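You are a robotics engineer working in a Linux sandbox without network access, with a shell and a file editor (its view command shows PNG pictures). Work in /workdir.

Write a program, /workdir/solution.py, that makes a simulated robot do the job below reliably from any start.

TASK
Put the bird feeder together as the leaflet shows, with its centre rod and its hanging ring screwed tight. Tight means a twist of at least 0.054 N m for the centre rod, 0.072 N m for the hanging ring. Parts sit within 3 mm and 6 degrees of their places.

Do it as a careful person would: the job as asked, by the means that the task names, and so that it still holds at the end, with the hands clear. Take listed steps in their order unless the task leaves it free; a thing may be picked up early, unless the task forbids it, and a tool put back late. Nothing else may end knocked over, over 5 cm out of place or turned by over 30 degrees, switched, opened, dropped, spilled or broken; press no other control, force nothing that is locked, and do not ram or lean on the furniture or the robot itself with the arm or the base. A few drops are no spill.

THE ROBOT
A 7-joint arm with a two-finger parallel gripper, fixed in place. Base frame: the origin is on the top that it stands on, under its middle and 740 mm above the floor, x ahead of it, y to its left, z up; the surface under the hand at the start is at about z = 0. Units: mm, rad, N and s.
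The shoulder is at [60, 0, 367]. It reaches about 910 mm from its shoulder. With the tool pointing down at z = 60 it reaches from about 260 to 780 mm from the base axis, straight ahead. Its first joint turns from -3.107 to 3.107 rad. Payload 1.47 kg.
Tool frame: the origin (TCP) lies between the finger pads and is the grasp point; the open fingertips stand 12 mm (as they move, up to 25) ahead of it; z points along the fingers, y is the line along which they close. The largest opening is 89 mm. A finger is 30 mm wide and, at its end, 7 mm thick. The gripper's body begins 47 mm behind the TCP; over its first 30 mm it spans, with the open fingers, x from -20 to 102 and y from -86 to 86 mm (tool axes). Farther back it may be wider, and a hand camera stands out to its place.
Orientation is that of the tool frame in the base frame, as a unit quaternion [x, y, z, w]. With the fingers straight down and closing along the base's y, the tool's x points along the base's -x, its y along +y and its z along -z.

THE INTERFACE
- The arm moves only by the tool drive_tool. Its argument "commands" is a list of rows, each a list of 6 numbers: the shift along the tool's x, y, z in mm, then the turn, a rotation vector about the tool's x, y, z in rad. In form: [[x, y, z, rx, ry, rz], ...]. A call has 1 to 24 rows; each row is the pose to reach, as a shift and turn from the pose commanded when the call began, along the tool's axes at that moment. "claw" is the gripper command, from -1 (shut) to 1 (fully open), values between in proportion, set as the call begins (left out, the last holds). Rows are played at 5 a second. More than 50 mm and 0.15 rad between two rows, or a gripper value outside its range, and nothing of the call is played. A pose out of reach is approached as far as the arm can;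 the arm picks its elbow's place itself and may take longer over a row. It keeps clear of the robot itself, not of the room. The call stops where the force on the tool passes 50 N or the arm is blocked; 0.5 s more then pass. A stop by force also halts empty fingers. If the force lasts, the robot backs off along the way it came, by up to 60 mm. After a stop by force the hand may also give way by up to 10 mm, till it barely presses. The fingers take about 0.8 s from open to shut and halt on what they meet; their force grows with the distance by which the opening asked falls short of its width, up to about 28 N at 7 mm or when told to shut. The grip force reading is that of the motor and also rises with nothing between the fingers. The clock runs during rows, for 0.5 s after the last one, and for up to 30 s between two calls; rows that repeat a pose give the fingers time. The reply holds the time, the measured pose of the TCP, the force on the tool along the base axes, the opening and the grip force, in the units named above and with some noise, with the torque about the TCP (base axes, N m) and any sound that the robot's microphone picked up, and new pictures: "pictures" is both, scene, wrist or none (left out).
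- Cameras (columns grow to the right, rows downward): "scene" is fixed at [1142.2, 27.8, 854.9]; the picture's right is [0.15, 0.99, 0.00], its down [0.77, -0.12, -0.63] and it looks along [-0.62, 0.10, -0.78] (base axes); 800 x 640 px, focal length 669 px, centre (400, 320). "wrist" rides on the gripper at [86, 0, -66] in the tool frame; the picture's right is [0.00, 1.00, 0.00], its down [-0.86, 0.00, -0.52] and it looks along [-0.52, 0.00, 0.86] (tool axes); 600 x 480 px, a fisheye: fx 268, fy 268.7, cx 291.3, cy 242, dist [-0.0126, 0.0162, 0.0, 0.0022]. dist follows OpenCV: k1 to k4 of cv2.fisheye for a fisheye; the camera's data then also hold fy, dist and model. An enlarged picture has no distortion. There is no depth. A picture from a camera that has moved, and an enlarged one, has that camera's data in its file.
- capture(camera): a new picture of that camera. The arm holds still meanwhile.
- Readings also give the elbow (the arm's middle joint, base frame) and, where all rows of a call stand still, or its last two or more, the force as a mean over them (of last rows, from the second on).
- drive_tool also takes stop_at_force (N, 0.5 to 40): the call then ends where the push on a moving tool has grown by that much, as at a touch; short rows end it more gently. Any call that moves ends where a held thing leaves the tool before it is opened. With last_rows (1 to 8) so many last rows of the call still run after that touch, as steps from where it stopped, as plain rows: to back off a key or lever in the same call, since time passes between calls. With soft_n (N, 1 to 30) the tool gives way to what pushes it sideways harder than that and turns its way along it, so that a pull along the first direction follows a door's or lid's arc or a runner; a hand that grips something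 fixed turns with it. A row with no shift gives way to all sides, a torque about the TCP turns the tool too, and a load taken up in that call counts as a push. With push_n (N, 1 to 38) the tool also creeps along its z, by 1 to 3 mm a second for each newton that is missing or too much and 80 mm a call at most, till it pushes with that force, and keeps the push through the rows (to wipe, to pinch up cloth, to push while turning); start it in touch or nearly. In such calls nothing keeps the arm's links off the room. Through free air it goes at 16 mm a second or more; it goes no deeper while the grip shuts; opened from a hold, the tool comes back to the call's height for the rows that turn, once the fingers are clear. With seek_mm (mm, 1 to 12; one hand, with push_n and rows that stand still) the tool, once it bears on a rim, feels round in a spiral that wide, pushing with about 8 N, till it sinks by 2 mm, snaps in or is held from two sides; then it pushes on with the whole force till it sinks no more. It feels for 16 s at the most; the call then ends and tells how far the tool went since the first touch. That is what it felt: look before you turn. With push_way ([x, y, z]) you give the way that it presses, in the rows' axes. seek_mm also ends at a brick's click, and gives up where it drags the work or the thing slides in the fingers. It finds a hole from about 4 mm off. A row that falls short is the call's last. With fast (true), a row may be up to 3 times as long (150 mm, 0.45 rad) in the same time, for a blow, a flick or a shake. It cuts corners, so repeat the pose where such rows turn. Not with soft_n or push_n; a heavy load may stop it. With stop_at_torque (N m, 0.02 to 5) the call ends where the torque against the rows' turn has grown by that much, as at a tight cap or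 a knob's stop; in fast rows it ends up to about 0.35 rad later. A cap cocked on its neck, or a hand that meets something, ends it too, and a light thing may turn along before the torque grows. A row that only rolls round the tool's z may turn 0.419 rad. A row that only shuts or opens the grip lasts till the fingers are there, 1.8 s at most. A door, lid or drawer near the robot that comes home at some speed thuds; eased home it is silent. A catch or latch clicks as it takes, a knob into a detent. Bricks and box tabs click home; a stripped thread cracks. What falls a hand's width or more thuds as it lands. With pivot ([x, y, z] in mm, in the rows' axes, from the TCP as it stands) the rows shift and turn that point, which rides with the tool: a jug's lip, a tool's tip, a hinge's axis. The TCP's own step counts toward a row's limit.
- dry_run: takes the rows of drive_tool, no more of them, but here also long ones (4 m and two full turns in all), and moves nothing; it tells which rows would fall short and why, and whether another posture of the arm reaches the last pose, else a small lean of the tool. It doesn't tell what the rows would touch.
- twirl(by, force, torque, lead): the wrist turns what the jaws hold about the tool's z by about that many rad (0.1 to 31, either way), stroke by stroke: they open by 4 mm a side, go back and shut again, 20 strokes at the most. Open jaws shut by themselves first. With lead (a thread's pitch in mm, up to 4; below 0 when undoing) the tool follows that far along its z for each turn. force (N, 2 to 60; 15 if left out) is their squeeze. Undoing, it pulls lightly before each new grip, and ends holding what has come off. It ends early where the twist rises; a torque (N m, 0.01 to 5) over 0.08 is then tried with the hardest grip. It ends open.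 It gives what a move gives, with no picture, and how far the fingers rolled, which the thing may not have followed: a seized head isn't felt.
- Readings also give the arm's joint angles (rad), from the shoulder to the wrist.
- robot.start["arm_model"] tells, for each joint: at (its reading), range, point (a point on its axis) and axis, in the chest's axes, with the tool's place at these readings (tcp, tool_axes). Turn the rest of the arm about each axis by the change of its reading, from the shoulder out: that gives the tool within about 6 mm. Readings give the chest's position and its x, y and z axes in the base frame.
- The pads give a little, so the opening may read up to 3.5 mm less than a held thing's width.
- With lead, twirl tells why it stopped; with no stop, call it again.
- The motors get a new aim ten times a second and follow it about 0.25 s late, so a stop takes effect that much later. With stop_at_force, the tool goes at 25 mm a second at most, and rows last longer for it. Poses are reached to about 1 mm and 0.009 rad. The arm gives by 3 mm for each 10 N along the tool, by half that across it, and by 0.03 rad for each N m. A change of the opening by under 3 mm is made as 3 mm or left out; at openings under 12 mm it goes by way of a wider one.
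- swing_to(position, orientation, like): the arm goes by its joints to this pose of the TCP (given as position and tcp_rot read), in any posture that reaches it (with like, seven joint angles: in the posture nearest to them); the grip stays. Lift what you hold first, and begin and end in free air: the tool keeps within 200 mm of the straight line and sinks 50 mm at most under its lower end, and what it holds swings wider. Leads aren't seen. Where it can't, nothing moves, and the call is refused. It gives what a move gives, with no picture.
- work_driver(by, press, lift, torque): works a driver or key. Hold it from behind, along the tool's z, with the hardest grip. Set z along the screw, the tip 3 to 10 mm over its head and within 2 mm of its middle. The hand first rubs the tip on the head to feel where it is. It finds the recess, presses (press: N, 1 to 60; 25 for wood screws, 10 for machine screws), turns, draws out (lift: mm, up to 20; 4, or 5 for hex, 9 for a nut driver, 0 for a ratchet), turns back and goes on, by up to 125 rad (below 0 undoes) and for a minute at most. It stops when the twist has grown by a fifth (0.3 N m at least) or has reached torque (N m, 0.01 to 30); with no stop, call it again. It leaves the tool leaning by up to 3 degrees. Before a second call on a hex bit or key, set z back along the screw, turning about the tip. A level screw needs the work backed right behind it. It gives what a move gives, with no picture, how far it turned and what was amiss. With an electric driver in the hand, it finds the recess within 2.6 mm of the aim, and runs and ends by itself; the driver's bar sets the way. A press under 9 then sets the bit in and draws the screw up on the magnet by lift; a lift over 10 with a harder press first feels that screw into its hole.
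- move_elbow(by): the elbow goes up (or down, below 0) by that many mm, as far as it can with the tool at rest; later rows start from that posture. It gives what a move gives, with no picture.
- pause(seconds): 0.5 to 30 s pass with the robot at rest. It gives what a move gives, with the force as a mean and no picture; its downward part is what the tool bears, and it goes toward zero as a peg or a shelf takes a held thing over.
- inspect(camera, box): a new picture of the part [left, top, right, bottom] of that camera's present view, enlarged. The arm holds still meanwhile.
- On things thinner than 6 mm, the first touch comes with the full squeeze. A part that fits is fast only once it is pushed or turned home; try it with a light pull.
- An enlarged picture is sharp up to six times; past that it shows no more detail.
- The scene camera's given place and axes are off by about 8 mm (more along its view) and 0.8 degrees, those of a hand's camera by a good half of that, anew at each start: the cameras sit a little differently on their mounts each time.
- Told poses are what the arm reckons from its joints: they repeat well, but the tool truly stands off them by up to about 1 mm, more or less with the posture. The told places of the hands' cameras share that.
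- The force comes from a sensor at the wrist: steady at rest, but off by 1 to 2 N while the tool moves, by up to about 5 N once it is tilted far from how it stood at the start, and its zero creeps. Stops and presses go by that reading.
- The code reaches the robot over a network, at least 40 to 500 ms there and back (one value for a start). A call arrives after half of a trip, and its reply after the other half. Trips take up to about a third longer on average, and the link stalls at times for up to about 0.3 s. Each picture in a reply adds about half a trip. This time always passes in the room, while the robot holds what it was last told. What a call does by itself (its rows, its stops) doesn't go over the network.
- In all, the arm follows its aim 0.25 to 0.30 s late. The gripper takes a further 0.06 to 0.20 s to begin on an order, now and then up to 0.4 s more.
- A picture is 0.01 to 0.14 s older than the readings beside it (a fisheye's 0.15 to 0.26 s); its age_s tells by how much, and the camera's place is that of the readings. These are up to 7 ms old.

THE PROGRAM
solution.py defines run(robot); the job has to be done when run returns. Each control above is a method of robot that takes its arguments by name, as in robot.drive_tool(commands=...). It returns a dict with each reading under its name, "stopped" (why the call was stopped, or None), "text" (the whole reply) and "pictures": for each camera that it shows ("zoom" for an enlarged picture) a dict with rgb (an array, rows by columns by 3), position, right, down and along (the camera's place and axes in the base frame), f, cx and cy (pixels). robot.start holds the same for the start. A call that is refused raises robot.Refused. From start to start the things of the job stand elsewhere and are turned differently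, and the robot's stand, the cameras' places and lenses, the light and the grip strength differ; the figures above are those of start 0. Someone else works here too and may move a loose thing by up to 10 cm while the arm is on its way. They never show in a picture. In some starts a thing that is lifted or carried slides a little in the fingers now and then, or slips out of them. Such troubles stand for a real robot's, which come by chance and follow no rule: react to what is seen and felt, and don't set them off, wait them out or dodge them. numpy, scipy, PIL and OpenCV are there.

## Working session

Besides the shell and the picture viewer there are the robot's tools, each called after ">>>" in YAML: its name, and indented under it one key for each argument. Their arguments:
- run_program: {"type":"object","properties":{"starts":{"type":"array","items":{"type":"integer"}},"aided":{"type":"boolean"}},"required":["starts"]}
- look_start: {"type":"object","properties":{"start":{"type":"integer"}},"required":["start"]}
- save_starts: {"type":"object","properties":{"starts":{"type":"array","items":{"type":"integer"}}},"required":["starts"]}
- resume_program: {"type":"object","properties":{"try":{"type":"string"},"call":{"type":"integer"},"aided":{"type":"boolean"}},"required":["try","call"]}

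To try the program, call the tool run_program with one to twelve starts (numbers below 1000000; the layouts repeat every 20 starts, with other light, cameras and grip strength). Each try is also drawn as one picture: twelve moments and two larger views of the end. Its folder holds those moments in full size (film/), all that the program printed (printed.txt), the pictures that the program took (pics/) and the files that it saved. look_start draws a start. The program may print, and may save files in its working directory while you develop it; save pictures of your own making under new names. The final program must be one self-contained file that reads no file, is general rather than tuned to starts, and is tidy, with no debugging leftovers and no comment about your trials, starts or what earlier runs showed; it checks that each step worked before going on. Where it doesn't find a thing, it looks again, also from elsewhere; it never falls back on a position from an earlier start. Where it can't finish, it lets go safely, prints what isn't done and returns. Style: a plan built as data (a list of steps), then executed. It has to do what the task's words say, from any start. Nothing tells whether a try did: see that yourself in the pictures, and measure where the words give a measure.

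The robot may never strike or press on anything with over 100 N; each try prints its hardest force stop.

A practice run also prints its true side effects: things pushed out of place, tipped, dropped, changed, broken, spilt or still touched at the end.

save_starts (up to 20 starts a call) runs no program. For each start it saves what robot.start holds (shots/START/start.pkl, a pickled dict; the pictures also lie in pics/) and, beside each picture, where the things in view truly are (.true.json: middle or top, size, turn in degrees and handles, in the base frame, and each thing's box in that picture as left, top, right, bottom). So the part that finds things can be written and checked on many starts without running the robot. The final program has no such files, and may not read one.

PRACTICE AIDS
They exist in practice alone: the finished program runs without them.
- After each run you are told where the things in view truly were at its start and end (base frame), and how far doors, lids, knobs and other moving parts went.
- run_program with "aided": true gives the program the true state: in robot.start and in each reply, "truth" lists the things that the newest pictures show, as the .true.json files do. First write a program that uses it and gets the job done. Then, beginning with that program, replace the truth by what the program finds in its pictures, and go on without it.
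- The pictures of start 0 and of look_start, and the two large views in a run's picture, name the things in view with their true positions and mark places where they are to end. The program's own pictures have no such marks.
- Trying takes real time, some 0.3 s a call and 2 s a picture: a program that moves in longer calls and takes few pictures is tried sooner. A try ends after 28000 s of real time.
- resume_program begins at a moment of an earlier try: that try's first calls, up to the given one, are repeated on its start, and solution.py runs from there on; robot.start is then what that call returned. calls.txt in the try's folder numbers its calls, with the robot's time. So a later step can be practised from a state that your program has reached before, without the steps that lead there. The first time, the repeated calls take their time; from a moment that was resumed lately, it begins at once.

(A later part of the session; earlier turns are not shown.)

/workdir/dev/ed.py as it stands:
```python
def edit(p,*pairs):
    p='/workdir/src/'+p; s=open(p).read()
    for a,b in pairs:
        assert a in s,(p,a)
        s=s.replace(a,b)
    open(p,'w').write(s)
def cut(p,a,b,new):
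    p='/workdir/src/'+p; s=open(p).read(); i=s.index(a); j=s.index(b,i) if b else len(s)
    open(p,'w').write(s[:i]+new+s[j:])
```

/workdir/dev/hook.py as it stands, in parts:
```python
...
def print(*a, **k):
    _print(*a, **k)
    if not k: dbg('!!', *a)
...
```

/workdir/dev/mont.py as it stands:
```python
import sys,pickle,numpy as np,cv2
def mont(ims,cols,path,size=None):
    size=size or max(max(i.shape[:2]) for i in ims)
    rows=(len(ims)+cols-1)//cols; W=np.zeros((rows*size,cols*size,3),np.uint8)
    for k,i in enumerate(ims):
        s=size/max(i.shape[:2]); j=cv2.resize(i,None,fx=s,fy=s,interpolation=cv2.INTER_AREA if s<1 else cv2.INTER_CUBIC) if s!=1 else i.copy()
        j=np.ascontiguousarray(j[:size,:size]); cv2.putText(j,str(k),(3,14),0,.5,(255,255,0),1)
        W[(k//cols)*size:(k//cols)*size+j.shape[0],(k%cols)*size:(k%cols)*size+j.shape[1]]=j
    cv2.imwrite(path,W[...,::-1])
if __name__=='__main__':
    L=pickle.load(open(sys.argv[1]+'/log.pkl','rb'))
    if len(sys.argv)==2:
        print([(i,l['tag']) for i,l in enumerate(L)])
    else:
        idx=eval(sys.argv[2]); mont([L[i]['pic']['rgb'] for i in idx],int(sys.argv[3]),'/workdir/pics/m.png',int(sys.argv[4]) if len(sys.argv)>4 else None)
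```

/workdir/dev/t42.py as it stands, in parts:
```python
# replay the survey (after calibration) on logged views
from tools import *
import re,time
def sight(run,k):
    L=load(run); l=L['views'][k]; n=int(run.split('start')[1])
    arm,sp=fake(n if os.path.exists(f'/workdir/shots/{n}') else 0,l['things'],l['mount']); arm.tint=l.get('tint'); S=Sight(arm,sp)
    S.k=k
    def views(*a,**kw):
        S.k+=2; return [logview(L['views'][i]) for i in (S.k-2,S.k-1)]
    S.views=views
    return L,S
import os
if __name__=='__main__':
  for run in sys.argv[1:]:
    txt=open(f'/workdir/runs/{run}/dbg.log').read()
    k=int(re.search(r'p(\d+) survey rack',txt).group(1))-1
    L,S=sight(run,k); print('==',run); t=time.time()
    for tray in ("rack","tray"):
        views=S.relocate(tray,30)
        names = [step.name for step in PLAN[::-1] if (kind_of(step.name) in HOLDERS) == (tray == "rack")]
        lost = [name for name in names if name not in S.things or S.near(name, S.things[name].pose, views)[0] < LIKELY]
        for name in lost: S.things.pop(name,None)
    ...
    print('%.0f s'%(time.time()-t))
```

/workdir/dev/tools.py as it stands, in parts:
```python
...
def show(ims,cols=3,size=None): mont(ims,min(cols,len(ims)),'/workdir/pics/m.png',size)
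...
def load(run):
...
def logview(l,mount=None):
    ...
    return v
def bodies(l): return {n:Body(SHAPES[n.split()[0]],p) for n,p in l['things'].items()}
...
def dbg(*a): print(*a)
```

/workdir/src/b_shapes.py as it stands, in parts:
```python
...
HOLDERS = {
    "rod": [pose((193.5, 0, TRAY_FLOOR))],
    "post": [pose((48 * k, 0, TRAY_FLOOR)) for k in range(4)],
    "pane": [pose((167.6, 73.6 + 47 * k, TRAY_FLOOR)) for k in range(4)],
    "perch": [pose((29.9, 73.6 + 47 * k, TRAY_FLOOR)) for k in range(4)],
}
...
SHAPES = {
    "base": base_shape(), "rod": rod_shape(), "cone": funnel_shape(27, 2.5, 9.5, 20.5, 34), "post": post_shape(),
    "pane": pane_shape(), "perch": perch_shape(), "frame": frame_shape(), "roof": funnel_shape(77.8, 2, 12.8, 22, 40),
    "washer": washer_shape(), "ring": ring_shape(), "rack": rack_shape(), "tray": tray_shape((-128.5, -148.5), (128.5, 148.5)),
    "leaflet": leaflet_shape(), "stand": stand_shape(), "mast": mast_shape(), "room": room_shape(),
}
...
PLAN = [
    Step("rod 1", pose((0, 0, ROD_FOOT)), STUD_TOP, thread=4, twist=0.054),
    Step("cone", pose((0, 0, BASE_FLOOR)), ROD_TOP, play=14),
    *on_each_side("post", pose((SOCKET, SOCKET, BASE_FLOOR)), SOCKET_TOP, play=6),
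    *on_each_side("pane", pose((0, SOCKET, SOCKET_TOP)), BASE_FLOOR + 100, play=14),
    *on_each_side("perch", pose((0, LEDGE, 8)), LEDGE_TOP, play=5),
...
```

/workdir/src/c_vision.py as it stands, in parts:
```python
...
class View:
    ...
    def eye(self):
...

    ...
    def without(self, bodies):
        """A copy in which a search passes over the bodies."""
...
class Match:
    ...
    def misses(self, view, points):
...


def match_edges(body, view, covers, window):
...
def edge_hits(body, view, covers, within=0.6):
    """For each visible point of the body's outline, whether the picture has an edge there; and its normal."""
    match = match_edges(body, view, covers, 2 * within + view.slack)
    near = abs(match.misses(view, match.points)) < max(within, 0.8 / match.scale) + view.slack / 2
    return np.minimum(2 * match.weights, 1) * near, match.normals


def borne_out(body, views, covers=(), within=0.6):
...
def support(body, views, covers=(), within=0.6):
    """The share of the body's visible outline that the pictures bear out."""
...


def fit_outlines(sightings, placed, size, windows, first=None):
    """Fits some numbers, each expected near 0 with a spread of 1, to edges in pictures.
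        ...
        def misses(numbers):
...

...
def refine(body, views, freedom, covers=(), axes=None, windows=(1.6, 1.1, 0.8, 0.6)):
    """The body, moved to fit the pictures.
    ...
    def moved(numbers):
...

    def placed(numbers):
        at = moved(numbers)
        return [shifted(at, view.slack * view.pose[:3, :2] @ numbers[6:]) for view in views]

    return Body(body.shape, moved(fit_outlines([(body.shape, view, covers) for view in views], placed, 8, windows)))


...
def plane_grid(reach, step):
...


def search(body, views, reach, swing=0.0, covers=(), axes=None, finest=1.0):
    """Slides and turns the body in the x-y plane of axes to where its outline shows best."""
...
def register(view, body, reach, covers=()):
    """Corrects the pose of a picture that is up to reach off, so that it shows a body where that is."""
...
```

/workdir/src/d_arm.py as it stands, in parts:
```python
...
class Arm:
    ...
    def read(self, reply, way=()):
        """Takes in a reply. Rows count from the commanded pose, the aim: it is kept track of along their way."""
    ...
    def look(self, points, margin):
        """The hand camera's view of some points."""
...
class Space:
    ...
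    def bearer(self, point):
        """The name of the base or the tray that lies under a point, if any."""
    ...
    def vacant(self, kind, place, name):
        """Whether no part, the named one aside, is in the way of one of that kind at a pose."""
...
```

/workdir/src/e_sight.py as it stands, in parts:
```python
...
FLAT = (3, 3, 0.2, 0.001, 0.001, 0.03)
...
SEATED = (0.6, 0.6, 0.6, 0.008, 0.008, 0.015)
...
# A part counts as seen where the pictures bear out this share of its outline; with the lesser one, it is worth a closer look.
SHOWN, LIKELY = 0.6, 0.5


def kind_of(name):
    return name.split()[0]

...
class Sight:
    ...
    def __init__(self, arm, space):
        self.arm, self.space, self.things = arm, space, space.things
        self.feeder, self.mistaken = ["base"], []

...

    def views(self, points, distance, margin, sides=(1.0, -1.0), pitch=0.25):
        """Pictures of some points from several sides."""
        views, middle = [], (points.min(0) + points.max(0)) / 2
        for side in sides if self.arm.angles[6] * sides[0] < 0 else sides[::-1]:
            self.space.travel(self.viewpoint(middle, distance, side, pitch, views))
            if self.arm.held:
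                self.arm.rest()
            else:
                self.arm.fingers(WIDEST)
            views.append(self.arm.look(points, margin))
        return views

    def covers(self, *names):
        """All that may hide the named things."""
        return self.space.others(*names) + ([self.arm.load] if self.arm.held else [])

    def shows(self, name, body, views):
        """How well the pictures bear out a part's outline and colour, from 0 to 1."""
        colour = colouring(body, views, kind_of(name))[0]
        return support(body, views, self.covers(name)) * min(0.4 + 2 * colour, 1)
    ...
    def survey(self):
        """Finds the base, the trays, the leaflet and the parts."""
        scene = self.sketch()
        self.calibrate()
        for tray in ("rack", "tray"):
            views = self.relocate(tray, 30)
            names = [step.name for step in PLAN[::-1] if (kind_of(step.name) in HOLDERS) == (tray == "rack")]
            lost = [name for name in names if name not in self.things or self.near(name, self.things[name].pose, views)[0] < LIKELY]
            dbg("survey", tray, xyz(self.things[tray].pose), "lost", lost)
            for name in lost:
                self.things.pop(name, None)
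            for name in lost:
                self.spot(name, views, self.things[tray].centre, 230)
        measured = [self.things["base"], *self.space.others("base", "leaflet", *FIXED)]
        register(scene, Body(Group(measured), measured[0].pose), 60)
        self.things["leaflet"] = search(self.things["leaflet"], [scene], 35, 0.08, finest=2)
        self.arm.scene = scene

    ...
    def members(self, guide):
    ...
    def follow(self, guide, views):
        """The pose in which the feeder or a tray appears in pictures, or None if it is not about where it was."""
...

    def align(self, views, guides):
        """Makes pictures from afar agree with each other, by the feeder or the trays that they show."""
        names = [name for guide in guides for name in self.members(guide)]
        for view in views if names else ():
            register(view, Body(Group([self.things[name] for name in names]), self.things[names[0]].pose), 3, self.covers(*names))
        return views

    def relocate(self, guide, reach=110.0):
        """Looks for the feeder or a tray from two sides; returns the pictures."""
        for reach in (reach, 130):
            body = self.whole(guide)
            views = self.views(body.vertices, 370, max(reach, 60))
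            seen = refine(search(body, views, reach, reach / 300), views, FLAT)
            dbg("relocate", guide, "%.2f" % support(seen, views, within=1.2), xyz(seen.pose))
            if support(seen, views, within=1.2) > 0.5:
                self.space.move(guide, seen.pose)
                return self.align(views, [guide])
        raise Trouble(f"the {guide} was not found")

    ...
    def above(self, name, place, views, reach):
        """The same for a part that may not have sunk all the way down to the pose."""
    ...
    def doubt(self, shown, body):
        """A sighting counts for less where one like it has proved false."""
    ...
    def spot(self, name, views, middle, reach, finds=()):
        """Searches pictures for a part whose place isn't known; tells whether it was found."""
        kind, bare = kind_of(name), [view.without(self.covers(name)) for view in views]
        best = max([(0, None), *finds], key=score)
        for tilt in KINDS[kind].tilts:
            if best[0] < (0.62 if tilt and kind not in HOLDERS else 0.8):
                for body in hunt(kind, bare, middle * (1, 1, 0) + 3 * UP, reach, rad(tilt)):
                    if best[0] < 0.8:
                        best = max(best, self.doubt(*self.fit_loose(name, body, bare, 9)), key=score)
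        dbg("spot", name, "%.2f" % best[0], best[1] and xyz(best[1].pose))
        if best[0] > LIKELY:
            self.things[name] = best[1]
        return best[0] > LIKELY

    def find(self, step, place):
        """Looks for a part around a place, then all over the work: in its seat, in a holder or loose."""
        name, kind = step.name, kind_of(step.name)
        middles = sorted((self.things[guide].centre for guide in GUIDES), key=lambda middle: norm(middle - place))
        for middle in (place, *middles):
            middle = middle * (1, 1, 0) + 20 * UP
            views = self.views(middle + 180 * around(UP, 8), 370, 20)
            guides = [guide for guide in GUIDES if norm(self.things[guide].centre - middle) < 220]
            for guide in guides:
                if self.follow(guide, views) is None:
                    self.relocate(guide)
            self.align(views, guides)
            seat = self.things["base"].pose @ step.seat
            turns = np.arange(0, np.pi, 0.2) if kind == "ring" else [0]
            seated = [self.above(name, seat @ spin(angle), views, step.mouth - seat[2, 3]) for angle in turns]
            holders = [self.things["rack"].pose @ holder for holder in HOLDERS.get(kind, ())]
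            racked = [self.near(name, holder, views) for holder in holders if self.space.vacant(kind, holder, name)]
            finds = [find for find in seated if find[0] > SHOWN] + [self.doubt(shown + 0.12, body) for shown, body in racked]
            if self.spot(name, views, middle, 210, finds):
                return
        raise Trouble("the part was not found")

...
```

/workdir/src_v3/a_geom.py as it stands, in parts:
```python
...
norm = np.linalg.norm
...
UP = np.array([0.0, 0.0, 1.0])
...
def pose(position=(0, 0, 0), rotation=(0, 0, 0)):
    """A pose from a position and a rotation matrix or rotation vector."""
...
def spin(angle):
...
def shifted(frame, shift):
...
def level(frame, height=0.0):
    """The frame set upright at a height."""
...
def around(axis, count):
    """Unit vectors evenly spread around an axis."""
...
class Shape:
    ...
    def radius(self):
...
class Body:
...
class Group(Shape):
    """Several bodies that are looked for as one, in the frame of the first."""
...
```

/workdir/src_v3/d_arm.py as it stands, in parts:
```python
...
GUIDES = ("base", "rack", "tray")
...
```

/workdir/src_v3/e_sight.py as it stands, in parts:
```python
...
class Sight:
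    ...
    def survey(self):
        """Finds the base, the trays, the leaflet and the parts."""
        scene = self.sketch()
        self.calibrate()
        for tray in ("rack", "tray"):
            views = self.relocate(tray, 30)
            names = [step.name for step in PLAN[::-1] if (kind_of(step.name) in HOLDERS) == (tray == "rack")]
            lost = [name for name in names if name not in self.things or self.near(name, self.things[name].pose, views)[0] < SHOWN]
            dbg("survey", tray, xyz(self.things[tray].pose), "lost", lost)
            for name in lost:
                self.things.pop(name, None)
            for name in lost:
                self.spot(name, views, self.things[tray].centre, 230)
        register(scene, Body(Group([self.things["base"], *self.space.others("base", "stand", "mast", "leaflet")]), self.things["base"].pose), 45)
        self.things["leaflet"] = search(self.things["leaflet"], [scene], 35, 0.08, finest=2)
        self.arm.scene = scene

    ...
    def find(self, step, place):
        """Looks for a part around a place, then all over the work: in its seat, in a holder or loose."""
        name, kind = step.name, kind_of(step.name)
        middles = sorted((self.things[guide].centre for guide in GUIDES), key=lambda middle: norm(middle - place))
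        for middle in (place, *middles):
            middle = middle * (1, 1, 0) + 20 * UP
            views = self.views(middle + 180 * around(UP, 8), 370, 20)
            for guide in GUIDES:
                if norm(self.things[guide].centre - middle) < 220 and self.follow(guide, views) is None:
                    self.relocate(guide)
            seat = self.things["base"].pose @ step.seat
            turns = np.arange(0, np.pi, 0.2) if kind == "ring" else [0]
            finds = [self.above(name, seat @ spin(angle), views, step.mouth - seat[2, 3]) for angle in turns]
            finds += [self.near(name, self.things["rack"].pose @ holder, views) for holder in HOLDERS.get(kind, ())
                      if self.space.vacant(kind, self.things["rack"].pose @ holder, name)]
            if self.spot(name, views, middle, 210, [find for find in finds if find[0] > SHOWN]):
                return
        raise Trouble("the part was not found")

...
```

```bash
cd /workdir/dev; python3 - <<'E'
from ed import *
edit('c_vision.py',('''    """For each visible point of the body's outline, whether the picture has an edge there; and its normal."""
    match = match_edges(body, view, covers, 2 * within + view.slack)
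    near = abs(match.misses(view, match.points)) < max(within, 0.8 / match.scale) + view.slack / 2
    return np.minimum(2 * match.weights, 1) * near, match.normals
''','''    """For each visible point of the body's outline, whether the picture has an edge there; and its normal."""
    match = match_edges(body, view, covers, 2 * within + view.slack / 2)
    shifts = view.slack * plane_grid((1, 1), 1 / 3).reshape(-1, 3)[:, :2] if view.slack else np.zeros((1, 2))
    near = abs(match.misses(view, match.points) - shifts @ match.normals.T) < max(within, 0.8 / match.scale)
    return max(np.minimum(2 * match.weights, 1) * near, key=np.sum), match.normals
'''),('''        return [shifted(at, view.slack * view.pose[:3, :2] @ numbers[6:]) for view in views]

    return Body(body.shape, moved(fit_outlines([(body.shape, view, covers) for view in views], placed, 8, windows)))
''','''        return [shifted(at, view.slack * view.pose[:3, :2] @ shift) for view, shift in zip(views, numbers[6:].reshape(-1, 2))]

    sightings = [(body.shape, view, covers) for view in views]
    return Body(body.shape, moved(fit_outlines(sightings, placed, 6 + 2 * len(views), windows)))
'''))
edit('e_sight.py',('''    def align(self, views, guides):
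        """Makes pictures from afar agree with each other, by the feeder or the trays that they show."""
        names = [name for guide in guides for name in self.members(guide)]
        for view in views if names else ():
            register(view, Body(Group([self.things[name] for name in names]), self.things[names[0]].pose), 3, self.covers(*names))
        return views

''',''),('return self.align(views, [guide])','return views'),
('''            guides = [guide for guide in GUIDES if norm(self.things[guide].centre - middle) < 220]
            for guide in guides:
                if self.follow(guide, views) is None:
                    self.relocate(guide)
            self.align(views, guides)
''','''            for guide in GUIDES:
                if norm(self.things[guide].centre - middle) < 220 and self.follow(guide, views) is None:
                    self.relocate(guide)
'''),
('''            views.append(self.arm.look(points, margin))
        return views
''','''            views.append(self.arm.look(points, margin))
        return views

    def views_afar(self, points, margin):
        """Two pictures of a wide area; from so far off, they agree with each other less well."""
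        views = self.views(points, 370, margin)
        for view in views:
            view.slack = 0.8
        return views
'''),
('views = self.views(body.vertices, 370, max(reach, 60))','views = self.views_afar(body.vertices, max(reach, 60))'),
('views = self.views(middle + 180 * around(UP, 8), 370, 20)','views = self.views_afar(middle + 180 * around(UP, 8), 20)'))
E
(timeout 280 python3 t27.py 022_start13 2>&1 | grep -v merits | cut -c1-150 > /tmp/t27_13_new.txt; timeout 280 python3 t27.py 022_start12 2>&1 | grep -v merits | cut -c1-150 > /tmp/t27_12_new.txt) &
timeout 550 python3 t42.py 022_start11 022_start12 022_start18 020_start6 022_start16 022_start10; wait; paste -d'\n' /tmp/t27_12_old.txt /tmp/t27_12_new.txt
```

```text
== 022_start11
relocate rack 0.72 [430.96 255.06   0.23 135.41   0.09]
spot perch 3 0.77 [160.2  116.28  20.3  137.5   60.55]
relocate tray 0.87 [ 702.92 -156.     -0.06  135.4     0.03]
spot ring 0.60 [ 692.24 -289.5     4.    129.03    0.  ]
spot washer 0.79 [ 848.62 -228.45    0.      4.28    0.  ]
spot roof 0.83 [ 630.42 -171.48    4.      4.62    0.  ]
spot frame 0.89 [ 804.75 -139.66    4.     45.44    0.  ]
spot cone 0.87 [714.05 -44.02   4.     5.83   0.  ]
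42 s
== 022_start12
relocate rack 0.65 [502.72 256.14   0.55 135.39   0.09]
spot pane 2 0.46 [339.06 493.98  15.99  45.09  86.79]
spot rod 1 0.39 [ 573.56  322.87   14.25 -134.65   90.41]
relocate tray 0.92 [ 760.5  -145.22    0.34  129.66    0.09]
spot ring 0.69 [ 737.22 -278.54    4.    131.      0.  ]
spot washer 0.82 [ 801.28 -226.58    1.39    3.28    9.45]
spot roof 0.80 [ 688.39 -155.9     4.     13.18    0.  ]
spot frame 0.83 [ 865.53 -141.25    4.     39.79    0.  ]
spot cone 0.83 [784.88 -37.05   4.     0.12   0.  ]
84 s
== 022_start18
relocate rack 0.76 [501.86 253.83   0.02 134.98   0.06]
spot perch 3 0.82 [228.72 152.08   0.   124.08   0.  ]
relocate tray 1.00 [ 771.54 -158.6    -0.09  135.01    0.06]
spot ring 0.67 [ 761.16 -287.4     4.    135.86    0.  ]
spot washer 0.92 [ 819.1  -229.75    4.    -23.88    0.  ]
spot roof 0.88 [ 701.01 -171.24    4.      5.61    0.  ]
spot frame 0.93 [ 875.45 -141.18    4.     45.      0.  ]
spot cone 0.93 [785.87 -43.55   4.     3.88   0.  ]
25 s
== 020_start6
relocate rack 0.76 [488.06 244.22   0.4  130.39   0.08]
relocate tray 1.00 [ 773.85 -156.86    0.3   134.95    0.03]
spot ring 0.80 [ 761.29 -288.02    4.    135.83    0.  ]
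spot washer 0.92 [ 819.32 -229.79    4.    -10.85    0.  ]
spot roof 0.85 [ 701.29 -171.      4.      4.24    0.  ]
spot frame 0.92 [ 875.52 -139.84    4.     44.94    0.  ]
spot cone 0.96 [786.5  -43.88   4.    39.12   0.  ]
21 s
== 022_start16
relocate rack 0.79 [432.31 255.86   0.18 135.22   0.03]
spot perch 3 0.70 [194.94 112.01   0.   147.59   0.  ]
relocate tray 1.00 [ 720.22 -139.87    0.21  135.71    0.07]
spot ring 0.73 [ 708.82 -271.05    4.    133.08    0.  ]
spot washer 0.86 [ 763.9  -194.97    4.      0.88    0.  ]
spot roof 0.87 [ 647.59 -155.05    4.     -3.9     0.  ]
spot frame 0.93 [ 822.16 -122.54    4.     45.75    0.  ]
spot cone 0.91 [730.59 -27.11   4.    -2.76   0.  ]
32 s
== 022_start10
relocate rack 0.76 [499.92 325.02   0.16 133.81   0.08]
spot perch 1 0.45 [430.98 408.82  44.85 142.48 111.88]
relocate tray 1.00 [782.04 -72.98   0.   134.1    0.01]
spot ring 0.68 [ 771.12 -202.96    4.    133.31    0.  ]
spot washer 0.94 [ 829.7  -148.07    4.      2.37    0.  ]
spot roof 0.86 [712.5  -87.68   4.    -2.75   0.  ]
spot frame 0.85 [886.97 -59.14   4.    44.12   0.  ]
spot cone 0.95 [799.38  38.34   4.     6.39   0.  ]
32 s
15 rod 1 0 load 0.85 [-0.59 -0.19 -0.15] [ 0.01 -0.   -0.37] ['0.79/145', '0.93/118'] 2s
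15 rod 1 0 load 0.86 [-0.59 -0.19 -0.15] [ 0.01 -0.   -0.37] ['0.79/145', '0.94/118'] 2s
25 cone 8 load 0.84 [-0.21 -0.34  0.16] [-0.01  0.01  0.57] ['0.88/264', '0.71/79'] 2s
25 cone 8 load 0.85 [-0.29 -0.22  0.24] [-2.98 -3.1   0.52] ['0.88/278', '0.75/80'] 2s
31 post 1 0 load 0.86 [-0.44  0.14  0.24] [ 0.07 -1.68  0.06] ['0.75/268', '0.99/227'] 3s
31 post 1 0 load 0.86 [-0.44  0.14  0.24] [ 0.07 -1.68  0.06] ['0.75/268', '0.99/227'] 3s
37 post 2 0 load 0.96 [-0.29 -0.22 -0.08] [-0.05 -0.73 -0.28] ['0.94/291', '0.99/268'] 3s
37 post 2 0 load 0.96 [-0.29 -0.22 -0.08] [-0.05 -0.73 -0.28] ['0.94/291', '0.98/268'] 3s
43 post 3 0 load 0.63 [-0.94  0.57  0.03] [-0.73 -0.95 -0.17] ['0.82/272', '0.43/256'] 12s
43 post 3 0 load 0.82 [-0.94  0.57  0.03] [-0.73 -0.95 -0.17] ['0.82/272', '0.83/256'] 3s
49 post 4 0 load 0.91 [0.14 0.13 0.38] [ 0.32 -1.13  0.11] ['0.86/271', '0.98/221'] 3s
49 post 4 0 load 0.91 [0.14 0.13 0.38] [ 0.32 -1.13  0.11] ['0.86/271', '0.98/221'] 3s
55 pane 1 3 load 0.90 [ 0.62 -0.9   0.17] [-0.02 -0.42  0.07] ['0.98/178', '0.78/128'] 2s
55 pane 1 3 load 0.91 [ 0.62 -0.9   0.17] [-0.02 -0.42  0.07] ['0.98/178', '0.80/128'] 2s
61 pane 2 9 load 0.70 [ 0.91 -0.32  0.07] [ 0.09 -0.18 -0.07] ['0.95/205', '0.38/155'] 2s
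61 pane 2 9 load 0.85 [ 1.73 -1.83  0.07] [ 0.1  -0.18  0.03] ['0.97/208', '0.68/154'] 2s
67 pane 3 3 load 0.93 [ 0.31 -0.93 -0.01] [-0.07 -0.65 -0.15] ['0.99/180', '0.82/106'] 2s
67 pane 3 3 load 0.94 [ 0.31 -0.93 -0.01] [-0.07 -0.65 -0.15] ['0.99/180', '0.85/106'] 2s
76 pane 3 3 load 0.95 [ 0.31 -0.99  0.2 ] [-0.17 -0.49  0.3 ] ['0.99/180', '0.86/105'] 2s
76 pane 3 3 load 0.94 [ 0.31 -0.99  0.2 ] [-0.17 -0.49  0.3 ] ['0.99/180', '0.85/105'] 2s
118 pane 4 3 load 0.85 [-3.22 -0.86 -0.11] [-0.06 -0.73 -0.24] ['0.88/171', '0.79/102'] 2s
118 pane 4 3 load 0.85 [-3.22 -0.86 -0.11] [-0.06 -0.73 -0.24] ['0.88/171', '0.79/102'] 2s
124 perch 1 4 load 0.67 [ 0.62 -0.5   0.27] [-0.68 -0.27 -0.62] ['0.77/145', '0.48/83'] 6s
124 perch 1 4 load 0.66 [ 0.62 -0.5   0.27] [-0.68 -0.27 -0.62] ['0.77/145', '0.47/83'] 5s
130 perch 2 3 load 0.84 [ 0.86 -1.38  0.15] [-1.6  -0.55  0.59] ['0.81/144', '0.89/80'] 2s
130 perch 2 3 load 0.84 [ 0.86 -1.38  0.15] [-1.6  -0.55  0.59] ['0.81/144', '0.90/80'] 2s
136 perch 3 5 load 0.92 [0.21 1.55 0.28] [-1.13 -0.33  0.34] ['0.92/157', '0.93/74'] 2s
136 perch 3 5 load 0.91 [0.21 1.55 0.28] [-1.13 -0.33  0.34] ['0.92/157', '0.91/74'] 2s
142 perch 4 4 load 0.87 [ 0.5  -1.09  0.23] [ 2.55 -0.35  0.78] ['0.85/153', '0.93/71'] 2s
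142 perch 4 4 load 0.86 [ 0.5  -1.09  0.23] [ 2.55 -0.35  0.78] ['0.85/153', '0.88/71'] 2s
148 frame 49 load 0.92 [ 0.45 -0.3   0.03] [-0.47  0.89  0.07] ['0.90/319', '0.95/272'] 3s
148 frame 49 load 0.92 [ 0.45 -0.3   0.03] [-0.47  0.89  0.07] ['0.90/319', '0.94/272'] 3s
154 roof 0 load 0.85 [-0.1  -0.43  0.2 ] [ 0.07  0.   -0.36] ['0.85/382', '0.85/245'] 3s
154 roof 0 load 0.86 [-0.1  -0.43  0.2 ] [ 0.07  0.   -0.36] ['0.85/382', '0.87/245'] 3s
163 washer 3 load 0.93 [ 0.01 -0.48  0.15] [-0.83 -0.38 -1.66] ['0.93/225', '0.80/20'] 2s
163 washer 3 load 0.93 [-0.7   0.23  0.17] [-1.61 -0.75 -0.5 ] ['0.92/224', '0.74/19'] 2s
169 ring 1 load 0.97 [ 0.3  -1.18  0.34] [-0.57 -0.69 -1.57] ['0.96/90', '0.98/46'] 2s
169 ring 1 load 0.94 [-0.02 -0.53  0.27] [-0.37 -0.4  -1.16] ['0.94/95', '0.93/48'] 2s
```

```bash
cd /workdir/dev; paste -d'\n' /tmp/t27_13_old.txt /tmp/t27_13_new.txt | awk 'NR%2{a=$0;next}{split(a,x,"load ");split($0,y,"load "); if (substr(x[2],5,22)!=substr(y[2],5,22)) {print a; print $0}}'; cat > t44.py <<'E'
from tools import *
import re
for run in sorted(glob.glob('/workdir/runs/02[02]_*')):
    run=run.split('/')[-1]
    txt=open(f'/workdir/runs/{run}/dbg.log').read()
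    m=re.search(r'p(\d+) survey rack',txt)
    if not m: continue
    L=load(run); k=int(m.group(1)); V=[logview(L['views'][i]) for i in (k-1,k)]
    B=bodies(L['views'][k+1]); rack=B['rack']
    for v in V: v.slack=0.8
    r2=refine(search(rack,V,30,0.1),V,FLAT); r2.pose=level(r2.pose)
    print(run,(r2.pose-rack.pose)[:2,3])
    for R in (rack,r2):
      allp={f"{k} {n}":Body(SHAPES[k],R.pose@h) for k,H in HOLDERS.items() for n,h in enumerate(H,1)}
      out=[]
      for name,b in allp.items():
        cov=[o for n,o in allp.items() if n!=name]+[R]+[B[n] for n in ('stand','mast','base') if n in B]
        out.append((support(b,V,cov),support(refine(b,V,SEATED,cov),V,cov)))
      print('     ',np.array(out)[:,1],' raw min %.2f'%np.sort(np.array(out)[:,0])[1])
E
timeout 500 python3 t44.py
```

```text
50 post 4 1 load 0.95 [ 0.07  0.01 -0.03] [ 0.03 -0.24  0.13] ['0.92/328', '0.99/257'] 4s
50 post 4 1 load 0.92 [-0.53  0.47  0.  ] [ 0.18  0.31 -0.09] ['0.87/284', '0.97/260'] 3s
128 ring 63 load 0.86 [-0.49  0.23  0.04] [ 6.33  5.81 -5.41] ['0.88/210', '0.75/44'] 4s
128 ring 63 load 0.83 [ 0.59 -0.51  0.1 ] [ 0.76  0.25 -1.61] ['0.83/214', '0.80/45'] 2s
131 ring 63 load 0.93 [ 0.44 -0.55 -0.11] [5.13 5.3  0.21] ['0.93/220', '0.95/44'] 2s
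131 ring 63 load 0.93 [ 0.48 -0.59 -0.1 ] [5.05 5.39 0.16] ['0.93/220', '0.89/45'] 2s
020_start2 [ 0.32 -0.25]
      [0.81 0.88 0.87 0.91 0.81 0.88 0.85 0.89 0.76 0.82 0.92 0.91 0.87]  raw min 0.78
      [0.83 0.9  0.87 0.91 0.83 0.88 0.86 0.89 0.76 0.83 0.89 0.9  0.84]  raw min 0.78
020_start3 [0.45 0.36]
      [0.6  0.84 0.87 0.82 0.88 0.86 0.89 0.87 0.75 0.89 0.93 0.84 0.89]  raw min 0.72
      [0.66 0.82 0.84 0.82 0.88 0.88 0.88 0.88 0.73 0.89 0.93 0.82 0.87]  raw min 0.65
020_start5 [ 0.9  -0.22]
      [0.85 0.92 0.91 0.83 0.79 0.93 0.9  0.81 0.81 0.8  0.88 0.86 0.42]  raw min 0.75
      [0.86 0.94 0.92 0.82 0.79 0.93 0.88 0.71 0.82 0.82 0.89 0.87 0.39]  raw min 0.72
020_start6 [0.56 0.31]
      [0.75 0.86 0.86 0.85 0.8  0.87 0.91 0.85 0.8  0.92 0.86 0.86 0.97]  raw min 0.73
      [0.77 0.84 0.85 0.87 0.83 0.84 0.92 0.86 0.68 0.89 0.84 0.88 0.97]  raw min 0.66
020_start8 [0.62 0.24]
      [0.7  0.82 0.86 0.83 0.87 0.87 0.92 0.83 0.69 0.9  0.36 0.84 0.93]  raw min 0.63
      [0.68 0.81 0.85 0.82 0.87 0.87 0.92 0.8  0.72 0.89 0.35 0.85 0.92]  raw min 0.56
020_start9 [0.19 0.55]
      [0.78 0.83 0.82 0.81 0.8  0.86 0.85 0.7  0.77 0.77 0.84 0.77 0.89]  raw min 0.72
      [0.84 0.83 0.84 0.82 0.8  0.89 0.83 0.71 0.78 0.77 0.85 0.79 0.89]  raw min 0.75
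022_start10 [ 0.57 -0.01]
      [0.73 0.85 0.88 0.87 0.82 0.89 0.8  0.81 0.78 0.41 0.95 0.85 0.92]  raw min 0.67
      [0.65 0.87 0.86 0.86 0.84 0.88 0.82 0.84 0.77 0.41 0.95 0.84 0.91]  raw min 0.60
022_start11 [-0.22  0.58]
      [0.53 0.82 0.77 0.73 0.85 0.79 0.81 0.83 0.75 0.85 0.76 0.24 0.82]  raw min 0.49
      [0.77 0.81 0.78 0.78 0.84 0.81 0.8  0.77 0.74 0.85 0.8  0.24 0.82]  raw min 0.60
022_start12 [0.36 1.06]
      [0.48 0.78 0.75 0.79 0.78 0.8  0.81 0.8  0.6  0.91 0.81 0.76 0.79]  raw min 0.64
      [0.45 0.76 0.79 0.77 0.77 0.83 0.46 0.52 0.54 0.9  0.81 0.74 0.82]  raw min 0.49
022_start13 [ 0.88 -0.04]
      [0.77 0.84 0.85 0.75 0.76 0.89 0.87 0.8  0.79 0.38 0.91 0.73 0.86]  raw min 0.73
      [0.78 0.83 0.85 0.75 0.77 0.89 0.86 0.74 0.79 0.38 0.83 0.73 0.87]  raw min 0.68
022_start16 [0.22 0.26]
      [0.72 0.86 0.82 0.82 0.83 0.64 0.78 0.78 0.73 0.93 0.81 0.19 0.85]  raw min 0.62
      [0.71 0.85 0.83 0.83 0.82 0.64 0.77 0.78 0.73 0.92 0.8  0.24 0.84]  raw min 0.59
022_start17 [0.09 0.76]
      [0.57 0.75 0.84 0.83 0.82 0.77 0.81 0.59 0.74 0.38 0.86 0.79 0.8 ]  raw min 0.52
      [0.64 0.76 0.85 0.84 0.81 0.77 0.81 0.6  0.76 0.37 0.87 0.81 0.82]  raw min 0.54
022_start18 [ 0.17 -0.44]
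      [0.84 0.82 0.89 0.85 0.82 0.88 0.93 0.83 0.82 0.95 0.82 0.28 0.87]  raw min 0.76
      [0.81 0.86 0.87 0.86 0.81 0.85 0.9  0.82 0.81 0.93 0.86 0.29 0.89]  raw min 0.74
022_start19 [0.59 0.1 ]
      [0.77 0.83 0.89 0.83 0.88 0.88 0.88 0.88 0.82 0.95 0.86 0.88 0.9 ]  raw min 0.79
      [0.76 0.81 0.87 0.82 0.87 0.86 0.86 0.85 0.8  0.95 0.88 0.85 0.9 ]  raw min 0.71
```

```bash
cd /workdir/dev; sed -i 's/out.append((support(b,V,cov),support(refine(b,V,SEATED,cov),V,cov)))/out.append((support(b,V,cov),max(support(refine(s,V,SEATED,cov),V,cov) for s in (b,search(b,V,2,0,cov,finest=0.7)))))/' t44.py; timeout 550 python3 t44.py | grep -A2 -E "start(11|12|17|16|10|5|13)"
```

```text
020_start5 [ 0.9  -0.22]
      [0.86 0.94 0.91 0.84 0.79 0.93 0.91 0.81 0.81 0.8  0.88 0.88 0.45]  raw min 0.75
      [0.86 0.94 0.92 0.82 0.79 0.94 0.89 0.84 0.82 0.82 0.89 0.88 0.45]  raw min 0.72
--
022_start10 [ 0.57 -0.01]
      [0.77 0.85 0.88 0.87 0.86 0.89 0.8  0.81 0.78 0.44 0.96 0.86 0.92]  raw min 0.67
      [0.75 0.87 0.87 0.88 0.85 0.88 0.82 0.84 0.77 0.47 0.95 0.86 0.92]  raw min 0.60
022_start11 [-0.22  0.58]
      [0.72 0.82 0.8  0.75 0.85 0.8  0.81 0.83 0.75 0.89 0.79 0.36 0.82]  raw min 0.49
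      [0.77 0.81 0.78 0.78 0.84 0.81 0.8  0.79 0.74 0.86 0.8  0.33 0.85]  raw min 0.60
022_start12 [0.36 1.06]
      [0.57 0.78 0.77 0.8  0.78 0.83 0.83 0.81 0.6  0.91 0.82 0.8  0.8 ]  raw min 0.64
      [0.47 0.77 0.79 0.78 0.77 0.83 0.85 0.8  0.63 0.9  0.84 0.78 0.82]  raw min 0.49
022_start13 [ 0.88 -0.04]
      [0.77 0.84 0.85 0.77 0.78 0.89 0.88 0.8  0.8  0.41 0.91 0.73 0.89]  raw min 0.73
      [0.78 0.83 0.85 0.77 0.77 0.9  0.88 0.75 0.8  0.41 0.83 0.76 0.9 ]  raw min 0.68
022_start16 [0.22 0.26]
      [0.72 0.86 0.85 0.85 0.87 0.65 0.83 0.78 0.75 0.94 0.82 0.42 0.87]  raw min 0.62
      [0.73 0.87 0.83 0.84 0.85 0.64 0.83 0.79 0.73 0.94 0.82 0.45 0.86]  raw min 0.59
022_start17 [0.09 0.76]
      [0.68 0.75 0.87 0.84 0.84 0.77 0.81 0.69 0.75 0.42 0.86 0.79 0.8 ]  raw min 0.52
      [0.7  0.76 0.87 0.84 0.82 0.77 0.81 0.67 0.76 0.46 0.87 0.81 0.83]  raw min 0.54
```

```bash
cd /workdir/dev; python3 - <<'E'
from ed import *
edit('e_sight.py',('''self.near(name, self.things[name].pose, views)[0] < LIKELY]''','''self.near(name, self.things[name].pose, views)[0] < SHOWN]'''),
('''        """Searches pictures for a part whose place isn't known; tells whether it was found."""
        kind, bare = kind_of(name), [view.without(self.covers(name)) for view in views]
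        best = max([(0, None), *finds], key=score)
''','''        """Searches pictures for a part whose place isn't known, first of all in the holders; tells whether it was found."""
        kind, bare = kind_of(name), [view.without(self.covers(name)) for view in views]
        best = max([(0, None), *finds], key=score)
        for holder in (self.things["rack"].pose @ holder for holder in HOLDERS.get(kind, ())):
            if self.space.vacant(kind, holder, name):
                shown, body = self.near(name, holder, views)
                best = max(best, self.doubt(shown + 0.12, body), key=score)
'''),
('''            seated = [self.above(name, seat @ spin(angle), views, step.mouth - seat[2, 3]) for angle in turns]
            holders = [self.things["rack"].pose @ holder for holder in HOLDERS.get(kind, ())]
            racked = [self.near(name, holder, views) for holder in holders if self.space.vacant(kind, holder, name)]
            finds = [find for find in seated if find[0] > SHOWN] + [self.doubt(shown + 0.12, body) for shown, body in racked]
            if self.spot(name, views, middle, 210, finds):
''','''            finds = [self.above(name, seat @ spin(angle), views, step.mouth - seat[2, 3]) for angle in turns]
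            if self.spot(name, views, middle, 210, [find for find in finds if find[0] > SHOWN]):
'''),
('''        """Looks for a part around a place, then all over the work: in its seat, in a holder or loose."""
        name, kind = step.name, kind_of(step.name)
''','''        """Looks for a part around a place, then all over the work: in its seat, in a holder or loose."""
        name = step.name
'''),('if kind == "ring" else [0]','if name == "ring" else [0]'))
E
sed -i 's/\[0\] < LIKELY\]/[0] < SHOWN]/' t42.py
cat > t45.py <<'E'
# replay find() on logged views: run, name, first picture indices
from t42 import *
run,name=sys.argv[1:3]
for k in eval(sys.argv[3]):
    L,S=sight(run,k); S.things.pop(name,None)
    S.feeder[:]=['base']+[n for n,b in S.things.items() if n not in GUIDES and S.space.bearer(b.centre)=='base']
    step=next(s for s in PLAN if s.name==name); v=logview(L['views'][k]); 
    d=v.pose[:3,2]; place=v.eye+d*(20-v.eye[2])/d[2]; print('--',k,place)
    orig=S.spot; S.spot=lambda *a:(orig(*a),True)[1]
    S.find(step,place)
E
(timeout 500 python3 t45.py 022_start11 "pane 4" "[75,77,79,84,86,88]" > /tmp/a.txt 2>&1) & timeout 500 python3 t42.py 022_start12 022_start11 022_start10 022_start17 | grep -vE "ring|washer|roof|frame|cone"; wait; cat /tmp/a.txt; grep "pane 4" ../runs/022_start12/dbg.log | cut -c1-110 | grep -v study
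```

```text
== 022_start12
relocate rack 0.65 [502.72 256.14   0.55 135.39   0.09]
spot pane 4 0.66 [232.28 220.11   2.84 135.81   0.64]
spot pane 3 0.65 [265.18 253.67   2.68 136.22   0.55]
spot pane 2 0.58 [298.08 286.88   2.93 135.36   1.02]
spot rod 1 0.57 [362.62 389.25   3.86 135.39   1.96]
relocate tray 0.92 [ 760.5  -145.22    0.34  129.66    0.09]
125 s
== 022_start11
relocate rack 0.72 [430.96 255.06   0.23 135.41   0.09]
spot perch 3 0.77 [160.2  116.28  20.3  137.5   60.55]
relocate tray 0.87 [ 702.92 -156.     -0.06  135.4     0.03]
36 s
== 022_start10
relocate rack 0.76 [499.92 325.02   0.16 133.81   0.08]
spot perch 1 0.54 [426.05 295.64   3.07 133.58   1.5 ]
relocate tray 1.00 [782.04 -72.98   0.   134.1    0.01]
29 s
== 022_start17
relocate rack 0.68 [435.66 256.94   0.39 135.29   0.08]
spot perch 1 0.50 [363.55 225.08   5.81 135.83   2.49]
relocate tray 0.99 [ 700.1  -156.92    0.55  134.94    0.11]
30 s
-- 75 [290.58  18.25  20.  ]
above pane 4 0.00 [0. 0. 0.] 0.00 2.0
spot pane 4 0.58 [161.31 220.3    4.01 135.6    0.82]
-- 77 [292.72 253.57  20.  ]
follow rack 0.64 [-0.45  0.06  0.66  0.04]
above pane 4 0.00 [0. 0. 0.] 0.00 2.0
spot pane 4 0.89 [160.57 219.2    4.16 135.5    0.28]
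-- 79 [558.01  57.99  20.  ]
follow base 0.71 [-0.86 -0.7  -0.51  0.06]
above pane 4 0.30 [-0.14  1.05  1.06] 0.28 2.6
spot pane 4 0.58 [588.94 -78.32  12.71  45.65  23.44]
-- 84 [576.29 -66.49  20.  ]
follow base 0.70 [-1.12  0.2  -0.58 -0.13]
follow tray 0.99 [-2.77  5.   -0.39  0.04]
above pane 4 0.38 [-0.52  0.16  1.04] 0.40 2.6
spot pane 4 0.43 [586.43 -79.19  15.43  46.68  16.57]
-- 86 [556.22  57.62  20.  ]
follow base 0.69 [ 0.72  0.21 -0.52 -0.  ]
above pane 4 0.25 [-0.06  1.48  0.18] 0.25 1.4
spot pane 4 0.40 [618.07 134.49  31.46 143.35  19.28]
-- 88 [ 703.99 -156.35   20.  ]
follow tray 0.99 [-0.5  -0.58 -0.33  0.05]
above pane 4 0.00 [0. 0. 0.] 0.00 2.0
spot pane 4 0.52 [ 824.1  -217.92   12.76   45.42    4.65]
#20 p7 survey rack [502.35 255.08   0.   135.34   0.  ] lost ['pane 4', 'rod 1']
#20 p7 spot pane 4 0.35 [507.06 387.63   7.47 132.74  20.72]
#320 p80 above pane 4 0.00 [0. 0. 0.] 0.00 2.0
#320 p80 spot pane 4 0.35 [233.04  63.25 -13.72 133.68  72.24]
#326 p82 above pane 4 0.00 [0. 0. 0.] 0.00 2.0
#326 p82 spot pane 4 0.38 [ 286.98   74.23    9.63 -129.84   95.84]
#332 p84 above pane 4 0.26 [ 0.53 -0.11  0.29] 0.30 23.2
#332 p84 spot pane 4 0.28 [510.78 150.65   6.1  -44.34  91.68]
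#338 p86 above pane 4 0.00 [0. 0. 0.] 0.00 2.0
#338 p86 spot pane 4 0.46 [ 828.26 -261.45   20.95   41.74   25.94]
#338 p86 !! pane 4: the part was not found
#344 p88 above pane 4 0.00 [0. 0. 0.] 0.00 2.0
#344 p88 spot pane 4 0.30 [467.27 432.5   -3.72 134.86  20.63]
#350 p90 above pane 4 0.00 [0. 0. 0.] 0.00 2.0
#350 p90 spot pane 4 0.31 [508.65 390.79  -1.32 132.59  22.44]
#356 p92 above pane 4 0.24 [ 0.79 -0.24  0.76] 0.27 22.7
#356 p92 spot pane 4 0.34 [462.84  92.31  39.28 137.88 102.46]
#362 p94 above pane 4 0.00 [0. 0. 0.] 0.00 2.0
#362 p94 spot pane 4 0.48 [ 634.88 -233.93   12.27  132.97   20.41]
#362 p94 !! pane 4: the part was not found
#368 p96 above pane 4 0.00 [0. 0. 0.] 0.00 2.0
#368 p96 spot pane 4 0.39 [496.69 401.65  -0.25 137.05  21.62]
#374 p98 above pane 4 0.00 [0. 0. 0.] 0.00 2.0
#374 p98 spot pane 4 0.33 [497.53 401.92  -2.08 136.22  21.32]
#380 p100 above pane 4 0.20 [ 0.5   0.22 -1.35] 0.29 22.4
#380 p100 spot pane 4 0.38 [638.69 -76.43  11.24  41.46  32.12]
#386 p102 above pane 4 0.00 [0. 0. 0.] 0.00 2.0
#386 p102 spot pane 4 0.47 [ 840.62 -250.97   23.02   41.98   29.74]
#386 p102 !! pane 4: the part was not found
#392 p104 above pane 4 0.00 [0. 0. 0.] 0.00 2.0
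#392 p104 spot pane 4 0.41 [511.64 382.54   7.96 128.78  26.97]
#398 p106 above pane 4 0.00 [0. 0. 0.] 0.00 2.0
#398 p106 spot pane 4 0.37 [286.56 116.12   8.06 -45.1  100.85]
#404 p108 above pane 4 0.29 [ 0.69 -0.39  0.56] 0.32 22.3
#404 p108 spot pane 4 0.35 [453.45  93.24   4.61 135.54  90.85]
#410 p110 above pane 4 0.00 [0. 0. 0.] 0.00 2.0
#410 p110 spot pane 4 0.46 [ 837.32 -253.99   15.98   39.93    4.78]
#410 p110 !! pane 4: the part was not found
#416 p112 above pane 4 0.00 [0. 0. 0.] 0.00 2.0
#416 p112 spot pane 4 0.40 [287.77 122.13  17.69 -44.59 102.81]
#422 p114 above pane 4 0.00 [0. 0. 0.] 0.00 2.0
#422 p114 spot pane 4 0.62 [231.75 220.31   4.74 134.95   0.35]
#422 p114 plan pane 4 final grip 3 [226.37 225.72  92.75 134.95]
#426 p115 confirm pane 4 1.00 [-1.79  1.57 -0.07  0.58]
#446 p120 above pane 4 0.89 [-0.13 -0.58  0.1 ] 0.91 2.2
#446 p120 !! == pane 4 call 446 real 3017
#715 p178 review {'base': (371, np.float64(0.65)), 'rod 1': (0, 0), 'cone': (0, 0), 'post 1': (40, np.float64(
```

```bash
cd /workdir/dev; python3 - <<'E'
from ed import *
edit('e_sight.py',
('''SHOWN, LIKELY = 0.6, 0.5
''','''SHOWN, LIKELY = 0.6, 0.5

# A search that comes to nothing is made anew from other sides, and over another radius.
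SEARCHES = (((1.0, -1.0), 180), ((0.3, -1.7), 250), ((1.7, -0.3), 210))
'''),
('self.feeder, self.mistaken = ["base"], []','self.feeder, self.mistaken, self.fruitless = ["base"], [], 0'),
('''    def views(self, points, distance, margin, sides=(1.0, -1.0), pitch=0.25):''','''    def views(self, points, distance, margin, sides, pitch):'''),
('''    def views_afar(self, points, margin):''','''    def views_afar(self, points, margin, sides=(1.0, -1.0)):'''),
('views = self.views(points, 370, margin)','views = self.views(points, 370, margin, sides, 0.25)'),
('''        name = step.name
        middles =''','''        name, (sides, radius) = step.name, SEARCHES[self.fruitless % len(SEARCHES)]
        middles ='''),
('views = self.views_afar(middle + 180 * around(UP, 8), 20)','views = self.views_afar(middle + radius * around(UP, 8), 20, sides)'),
('''            if self.spot(name, views, middle, 210, [find for find in finds if find[0] > SHOWN]):
                return
''','''            if self.spot(name, views, middle, radius + 30, [find for find in finds if find[0] > SHOWN]):
                self.fruitless = 0
                return
        self.fruitless += 1
'''))
E
grep -n "self.views(" ../src/*.py; cd ..; grep -h -B12 -A3 "does not go in" runs/022_start1[0236789]/dbg.log runs/020_*/dbg.log | grep -E "lower|go in|load" | cut -c1-110 | head -70
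```

```text
../src/e_sight.py:78:        views = self.views(points, 370, margin, sides, 0.25)
../src/e_sight.py:117:            views += self.views(base.vertices, 230, reach, [way * side], pitch)
../src/e_sight.py:276:        views = self.views(body.vertices, 220, 25, (1.5, 0.0, -1.5), 0.1)
../src/e_sight.py:339:        views = self.views(self.whole("base").vertices, 330, 15, (1.7, 0.0, -1.7), 0.5)
#287 p70 lower [-0.21  0.21 11.48] [-0.7 -1.3 -1.5]
#289 p70 lower [-0.6   0.03 11.61] [-1.  -0.6 -0.5]
#291 p70 lower [ 0.86 -0.34 11.37] [-0.6 -0.7 -2.5]
#293 p70 lower [ 0.6   0.01 11.76] [-1.6 -1.6 -0.9]
#295 p70 lower [-1.27  0.6  11.84] [-1.1 -1.8 -2. ]
#297 p70 lower [-1.23  0.56 11.36] [-1.1 -0.8 -1.3]
#299 p70 lower [-1.51 -0.75 11.55] [-1.4 -0.3 -1.3]
#301 p70 lower [ 0.04 -1.48 11.67] [-0.8 -0.6 -1.3]
#303 p70 lower [ 1.48 -1.48 12.31] [-0.9 -1.4 -1.4]
#305 p70 lower [ 1.36  0.23 13.12] [-1.5 -1.6 -1.5]
#307 p70 lower [ 1.56  0.9  12.38] [ 0.  -1.7 -3. ]
#309 p70 lower [ 0.45  1.73 12.56] [-0.3 -1.5 -1. ]
#309 p70 !! pane 3: the part does not go in
#317 p73 load 0.97 [ 1.13 -1.88  0.1 ] [0.14 0.17 1.29] ['0.98/161', '0.95/98']
#352 p79 lower [0.6  0.17 4.42] [-0.1 -1.1 -0.3]
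#354 p79 lower [-0.03 -0.69  4.36] [-0.2 -0.6 -0.3]
#356 p79 lower [ 0.45 -0.18  4.37] [-0.3 -0.6 -0.2]
#358 p79 lower [ 0.89 -0.23  4.12] [-0.7 -0.6 -0.2]
#360 p79 lower [-0.06  1.07  4.23] [-0.4 -0.8 -0.3]
#362 p79 lower [-0.76  0.27  4.03] [-0.1 -0.5 -0.4]
#364 p79 lower [-0.59 -0.98  4.14] [ 0.  -0.4 -0.7]
#366 p79 lower [-0.5  -0.98  4.49] [-0.1  0.3 -0.5]
#368 p79 lower [ 0.35 -0.45  4.27] [-1.2  0.9  0. ]
#370 p79 lower [1.37 0.33 4.5 ] [-1.8  0.9 -0.9]
#372 p79 lower [1.27 0.36 4.13] [-0.9 -0.7 -0.2]
#374 p79 lower [0.47 1.16 3.93] [-0.6 -1.1 -0.5]
#374 p79 !! pane 4: the part does not go in
#393 p82 lower [0.05 0.2  6.49] [ 0.1 -1.4 -0.7]
#395 p82 lower [-0.53 -0.55  6.49] [-0.3 -0.6 -0.5]
#397 p82 lower [ 0.27 -0.75  6.59] [-0.7 -1.  -0.3]
#399 p82 lower [0.78 0.84 6.39] [-0.7 -0.9 -0.4]
#401 p82 lower [-0.39  0.79  6.17] [ 1.1 -2.8 -1. ]
#403 p82 lower [-1.7   0.25  6.18] [ 1.1 -0.7 -0.4]
#405 p82 lower [-1.35 -0.59  6.08] [-0.1 -0.5 -0.2]
#407 p82 lower [-0.61 -0.77  6.11] [-0.4 -0.3 -0.9]
#409 p82 lower [ 0.37 -0.41  6.01] [-1.2  0.5 -0.4]
#411 p82 lower [1.05 0.28 5.98] [-2.2  0.7 -0.4]
#413 p82 lower [1.65 1.31 5.98] [-0.6 -1.4 -0.5]
#415 p82 lower [0.61 1.84 6.27] [-0.4 -1.5 -0.6]
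#415 p82 !! pane 4: the part does not go in
#434 p85 lower [0.09 1.02 3.6 ] [ 0.3 -0.8 -1.2]
#436 p85 lower [-0.45 -0.37  3.5 ] [ 0.2 -1.  -1. ]
#438 p85 lower [ 0.11 -0.51  3.59] [-0.4 -0.9 -1. ]
#440 p85 lower [ 0.31 -0.31  3.49] [ 0.1 -0.9 -0.7]
#442 p85 lower [-0.81  0.11  3.37] [ 0.2 -0.8 -1.1]
#444 p85 lower [-1.1   0.49  3.71] [-0.1 -1.  -0.5]
#446 p85 lower [-0.97 -1.19  3.5 ] [ 0.9  0.2 -1.1]
#448 p85 lower [-0.65 -1.58  3.72] [-0.7  1.3 -0.8]
#450 p85 lower [ 0.31 -0.64  3.76] [-0.9  0.2 -0.6]
#452 p85 lower [ 1.17 -0.16  3.62] [-0.8  0.1 -1.1]
#454 p85 lower [1.38 0.77 3.4 ] [-0.7 -1.2 -0.6]
#456 p85 lower [0.69 1.28 3.39] [-0.3 -0.9 -0.6]
#456 p85 !! pane 4: the part does not go in
#520 p100 lower [-0.61 -0.63 14.36] [-0.2 -0.1 -0.9]
#522 p100 lower [ 0.69 -0.73 14.16] [-0.5 -0.2 -0.8]
#524 p100 lower [ 0.59  0.77 14.06] [-0.2 -0.2 -0.8]
#526 p100 lower [-0.21  0.97 14.16] [-0.2 -0.4 -0.8]
#528 p100 lower [-1.11 -0.53 14.16] [-0.1 -0.1 -1.3]
#530 p100 lower [-0.3  -2.03 14.16] [-0.5 -0.2 -0.9]
#532 p100 lower [ 0.99 -1.73 13.76] [-0.3 -0.2 -0.7]
#534 p100 lower [ 1.99  0.27 13.76] [-0.2 -0.4 -1.1]
#536 p100 lower [ 1.19  1.57 14.16] [-0.1 -0.5 -1.3]
#538 p100 lower [-0.01  2.07 14.06] [-0.3 -0.5 -1.1]
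#540 p100 lower [-1.11  0.97 13.86] [-0.2 -0.5 -1.3]
#542 p100 lower [-1.51  0.07 14.16] [-0.3 -0.2 -0.6]
#542 p100 !! perch 1: the part does not go in
#344 p83 lower [ 0.71 -0.61  8.11] [-0.7 -0.1 -2.3]
#346 p83 lower [0.81 0.39 8.51] [-1.1 -1.3 -0.6]
#348 p83 lower [-0.22  0.74  8.75] [-0.8 -1.5 -0.9]
#350 p83 lower [-0.48  0.2   9.18] [-0.9 -0.6  0. ]
```

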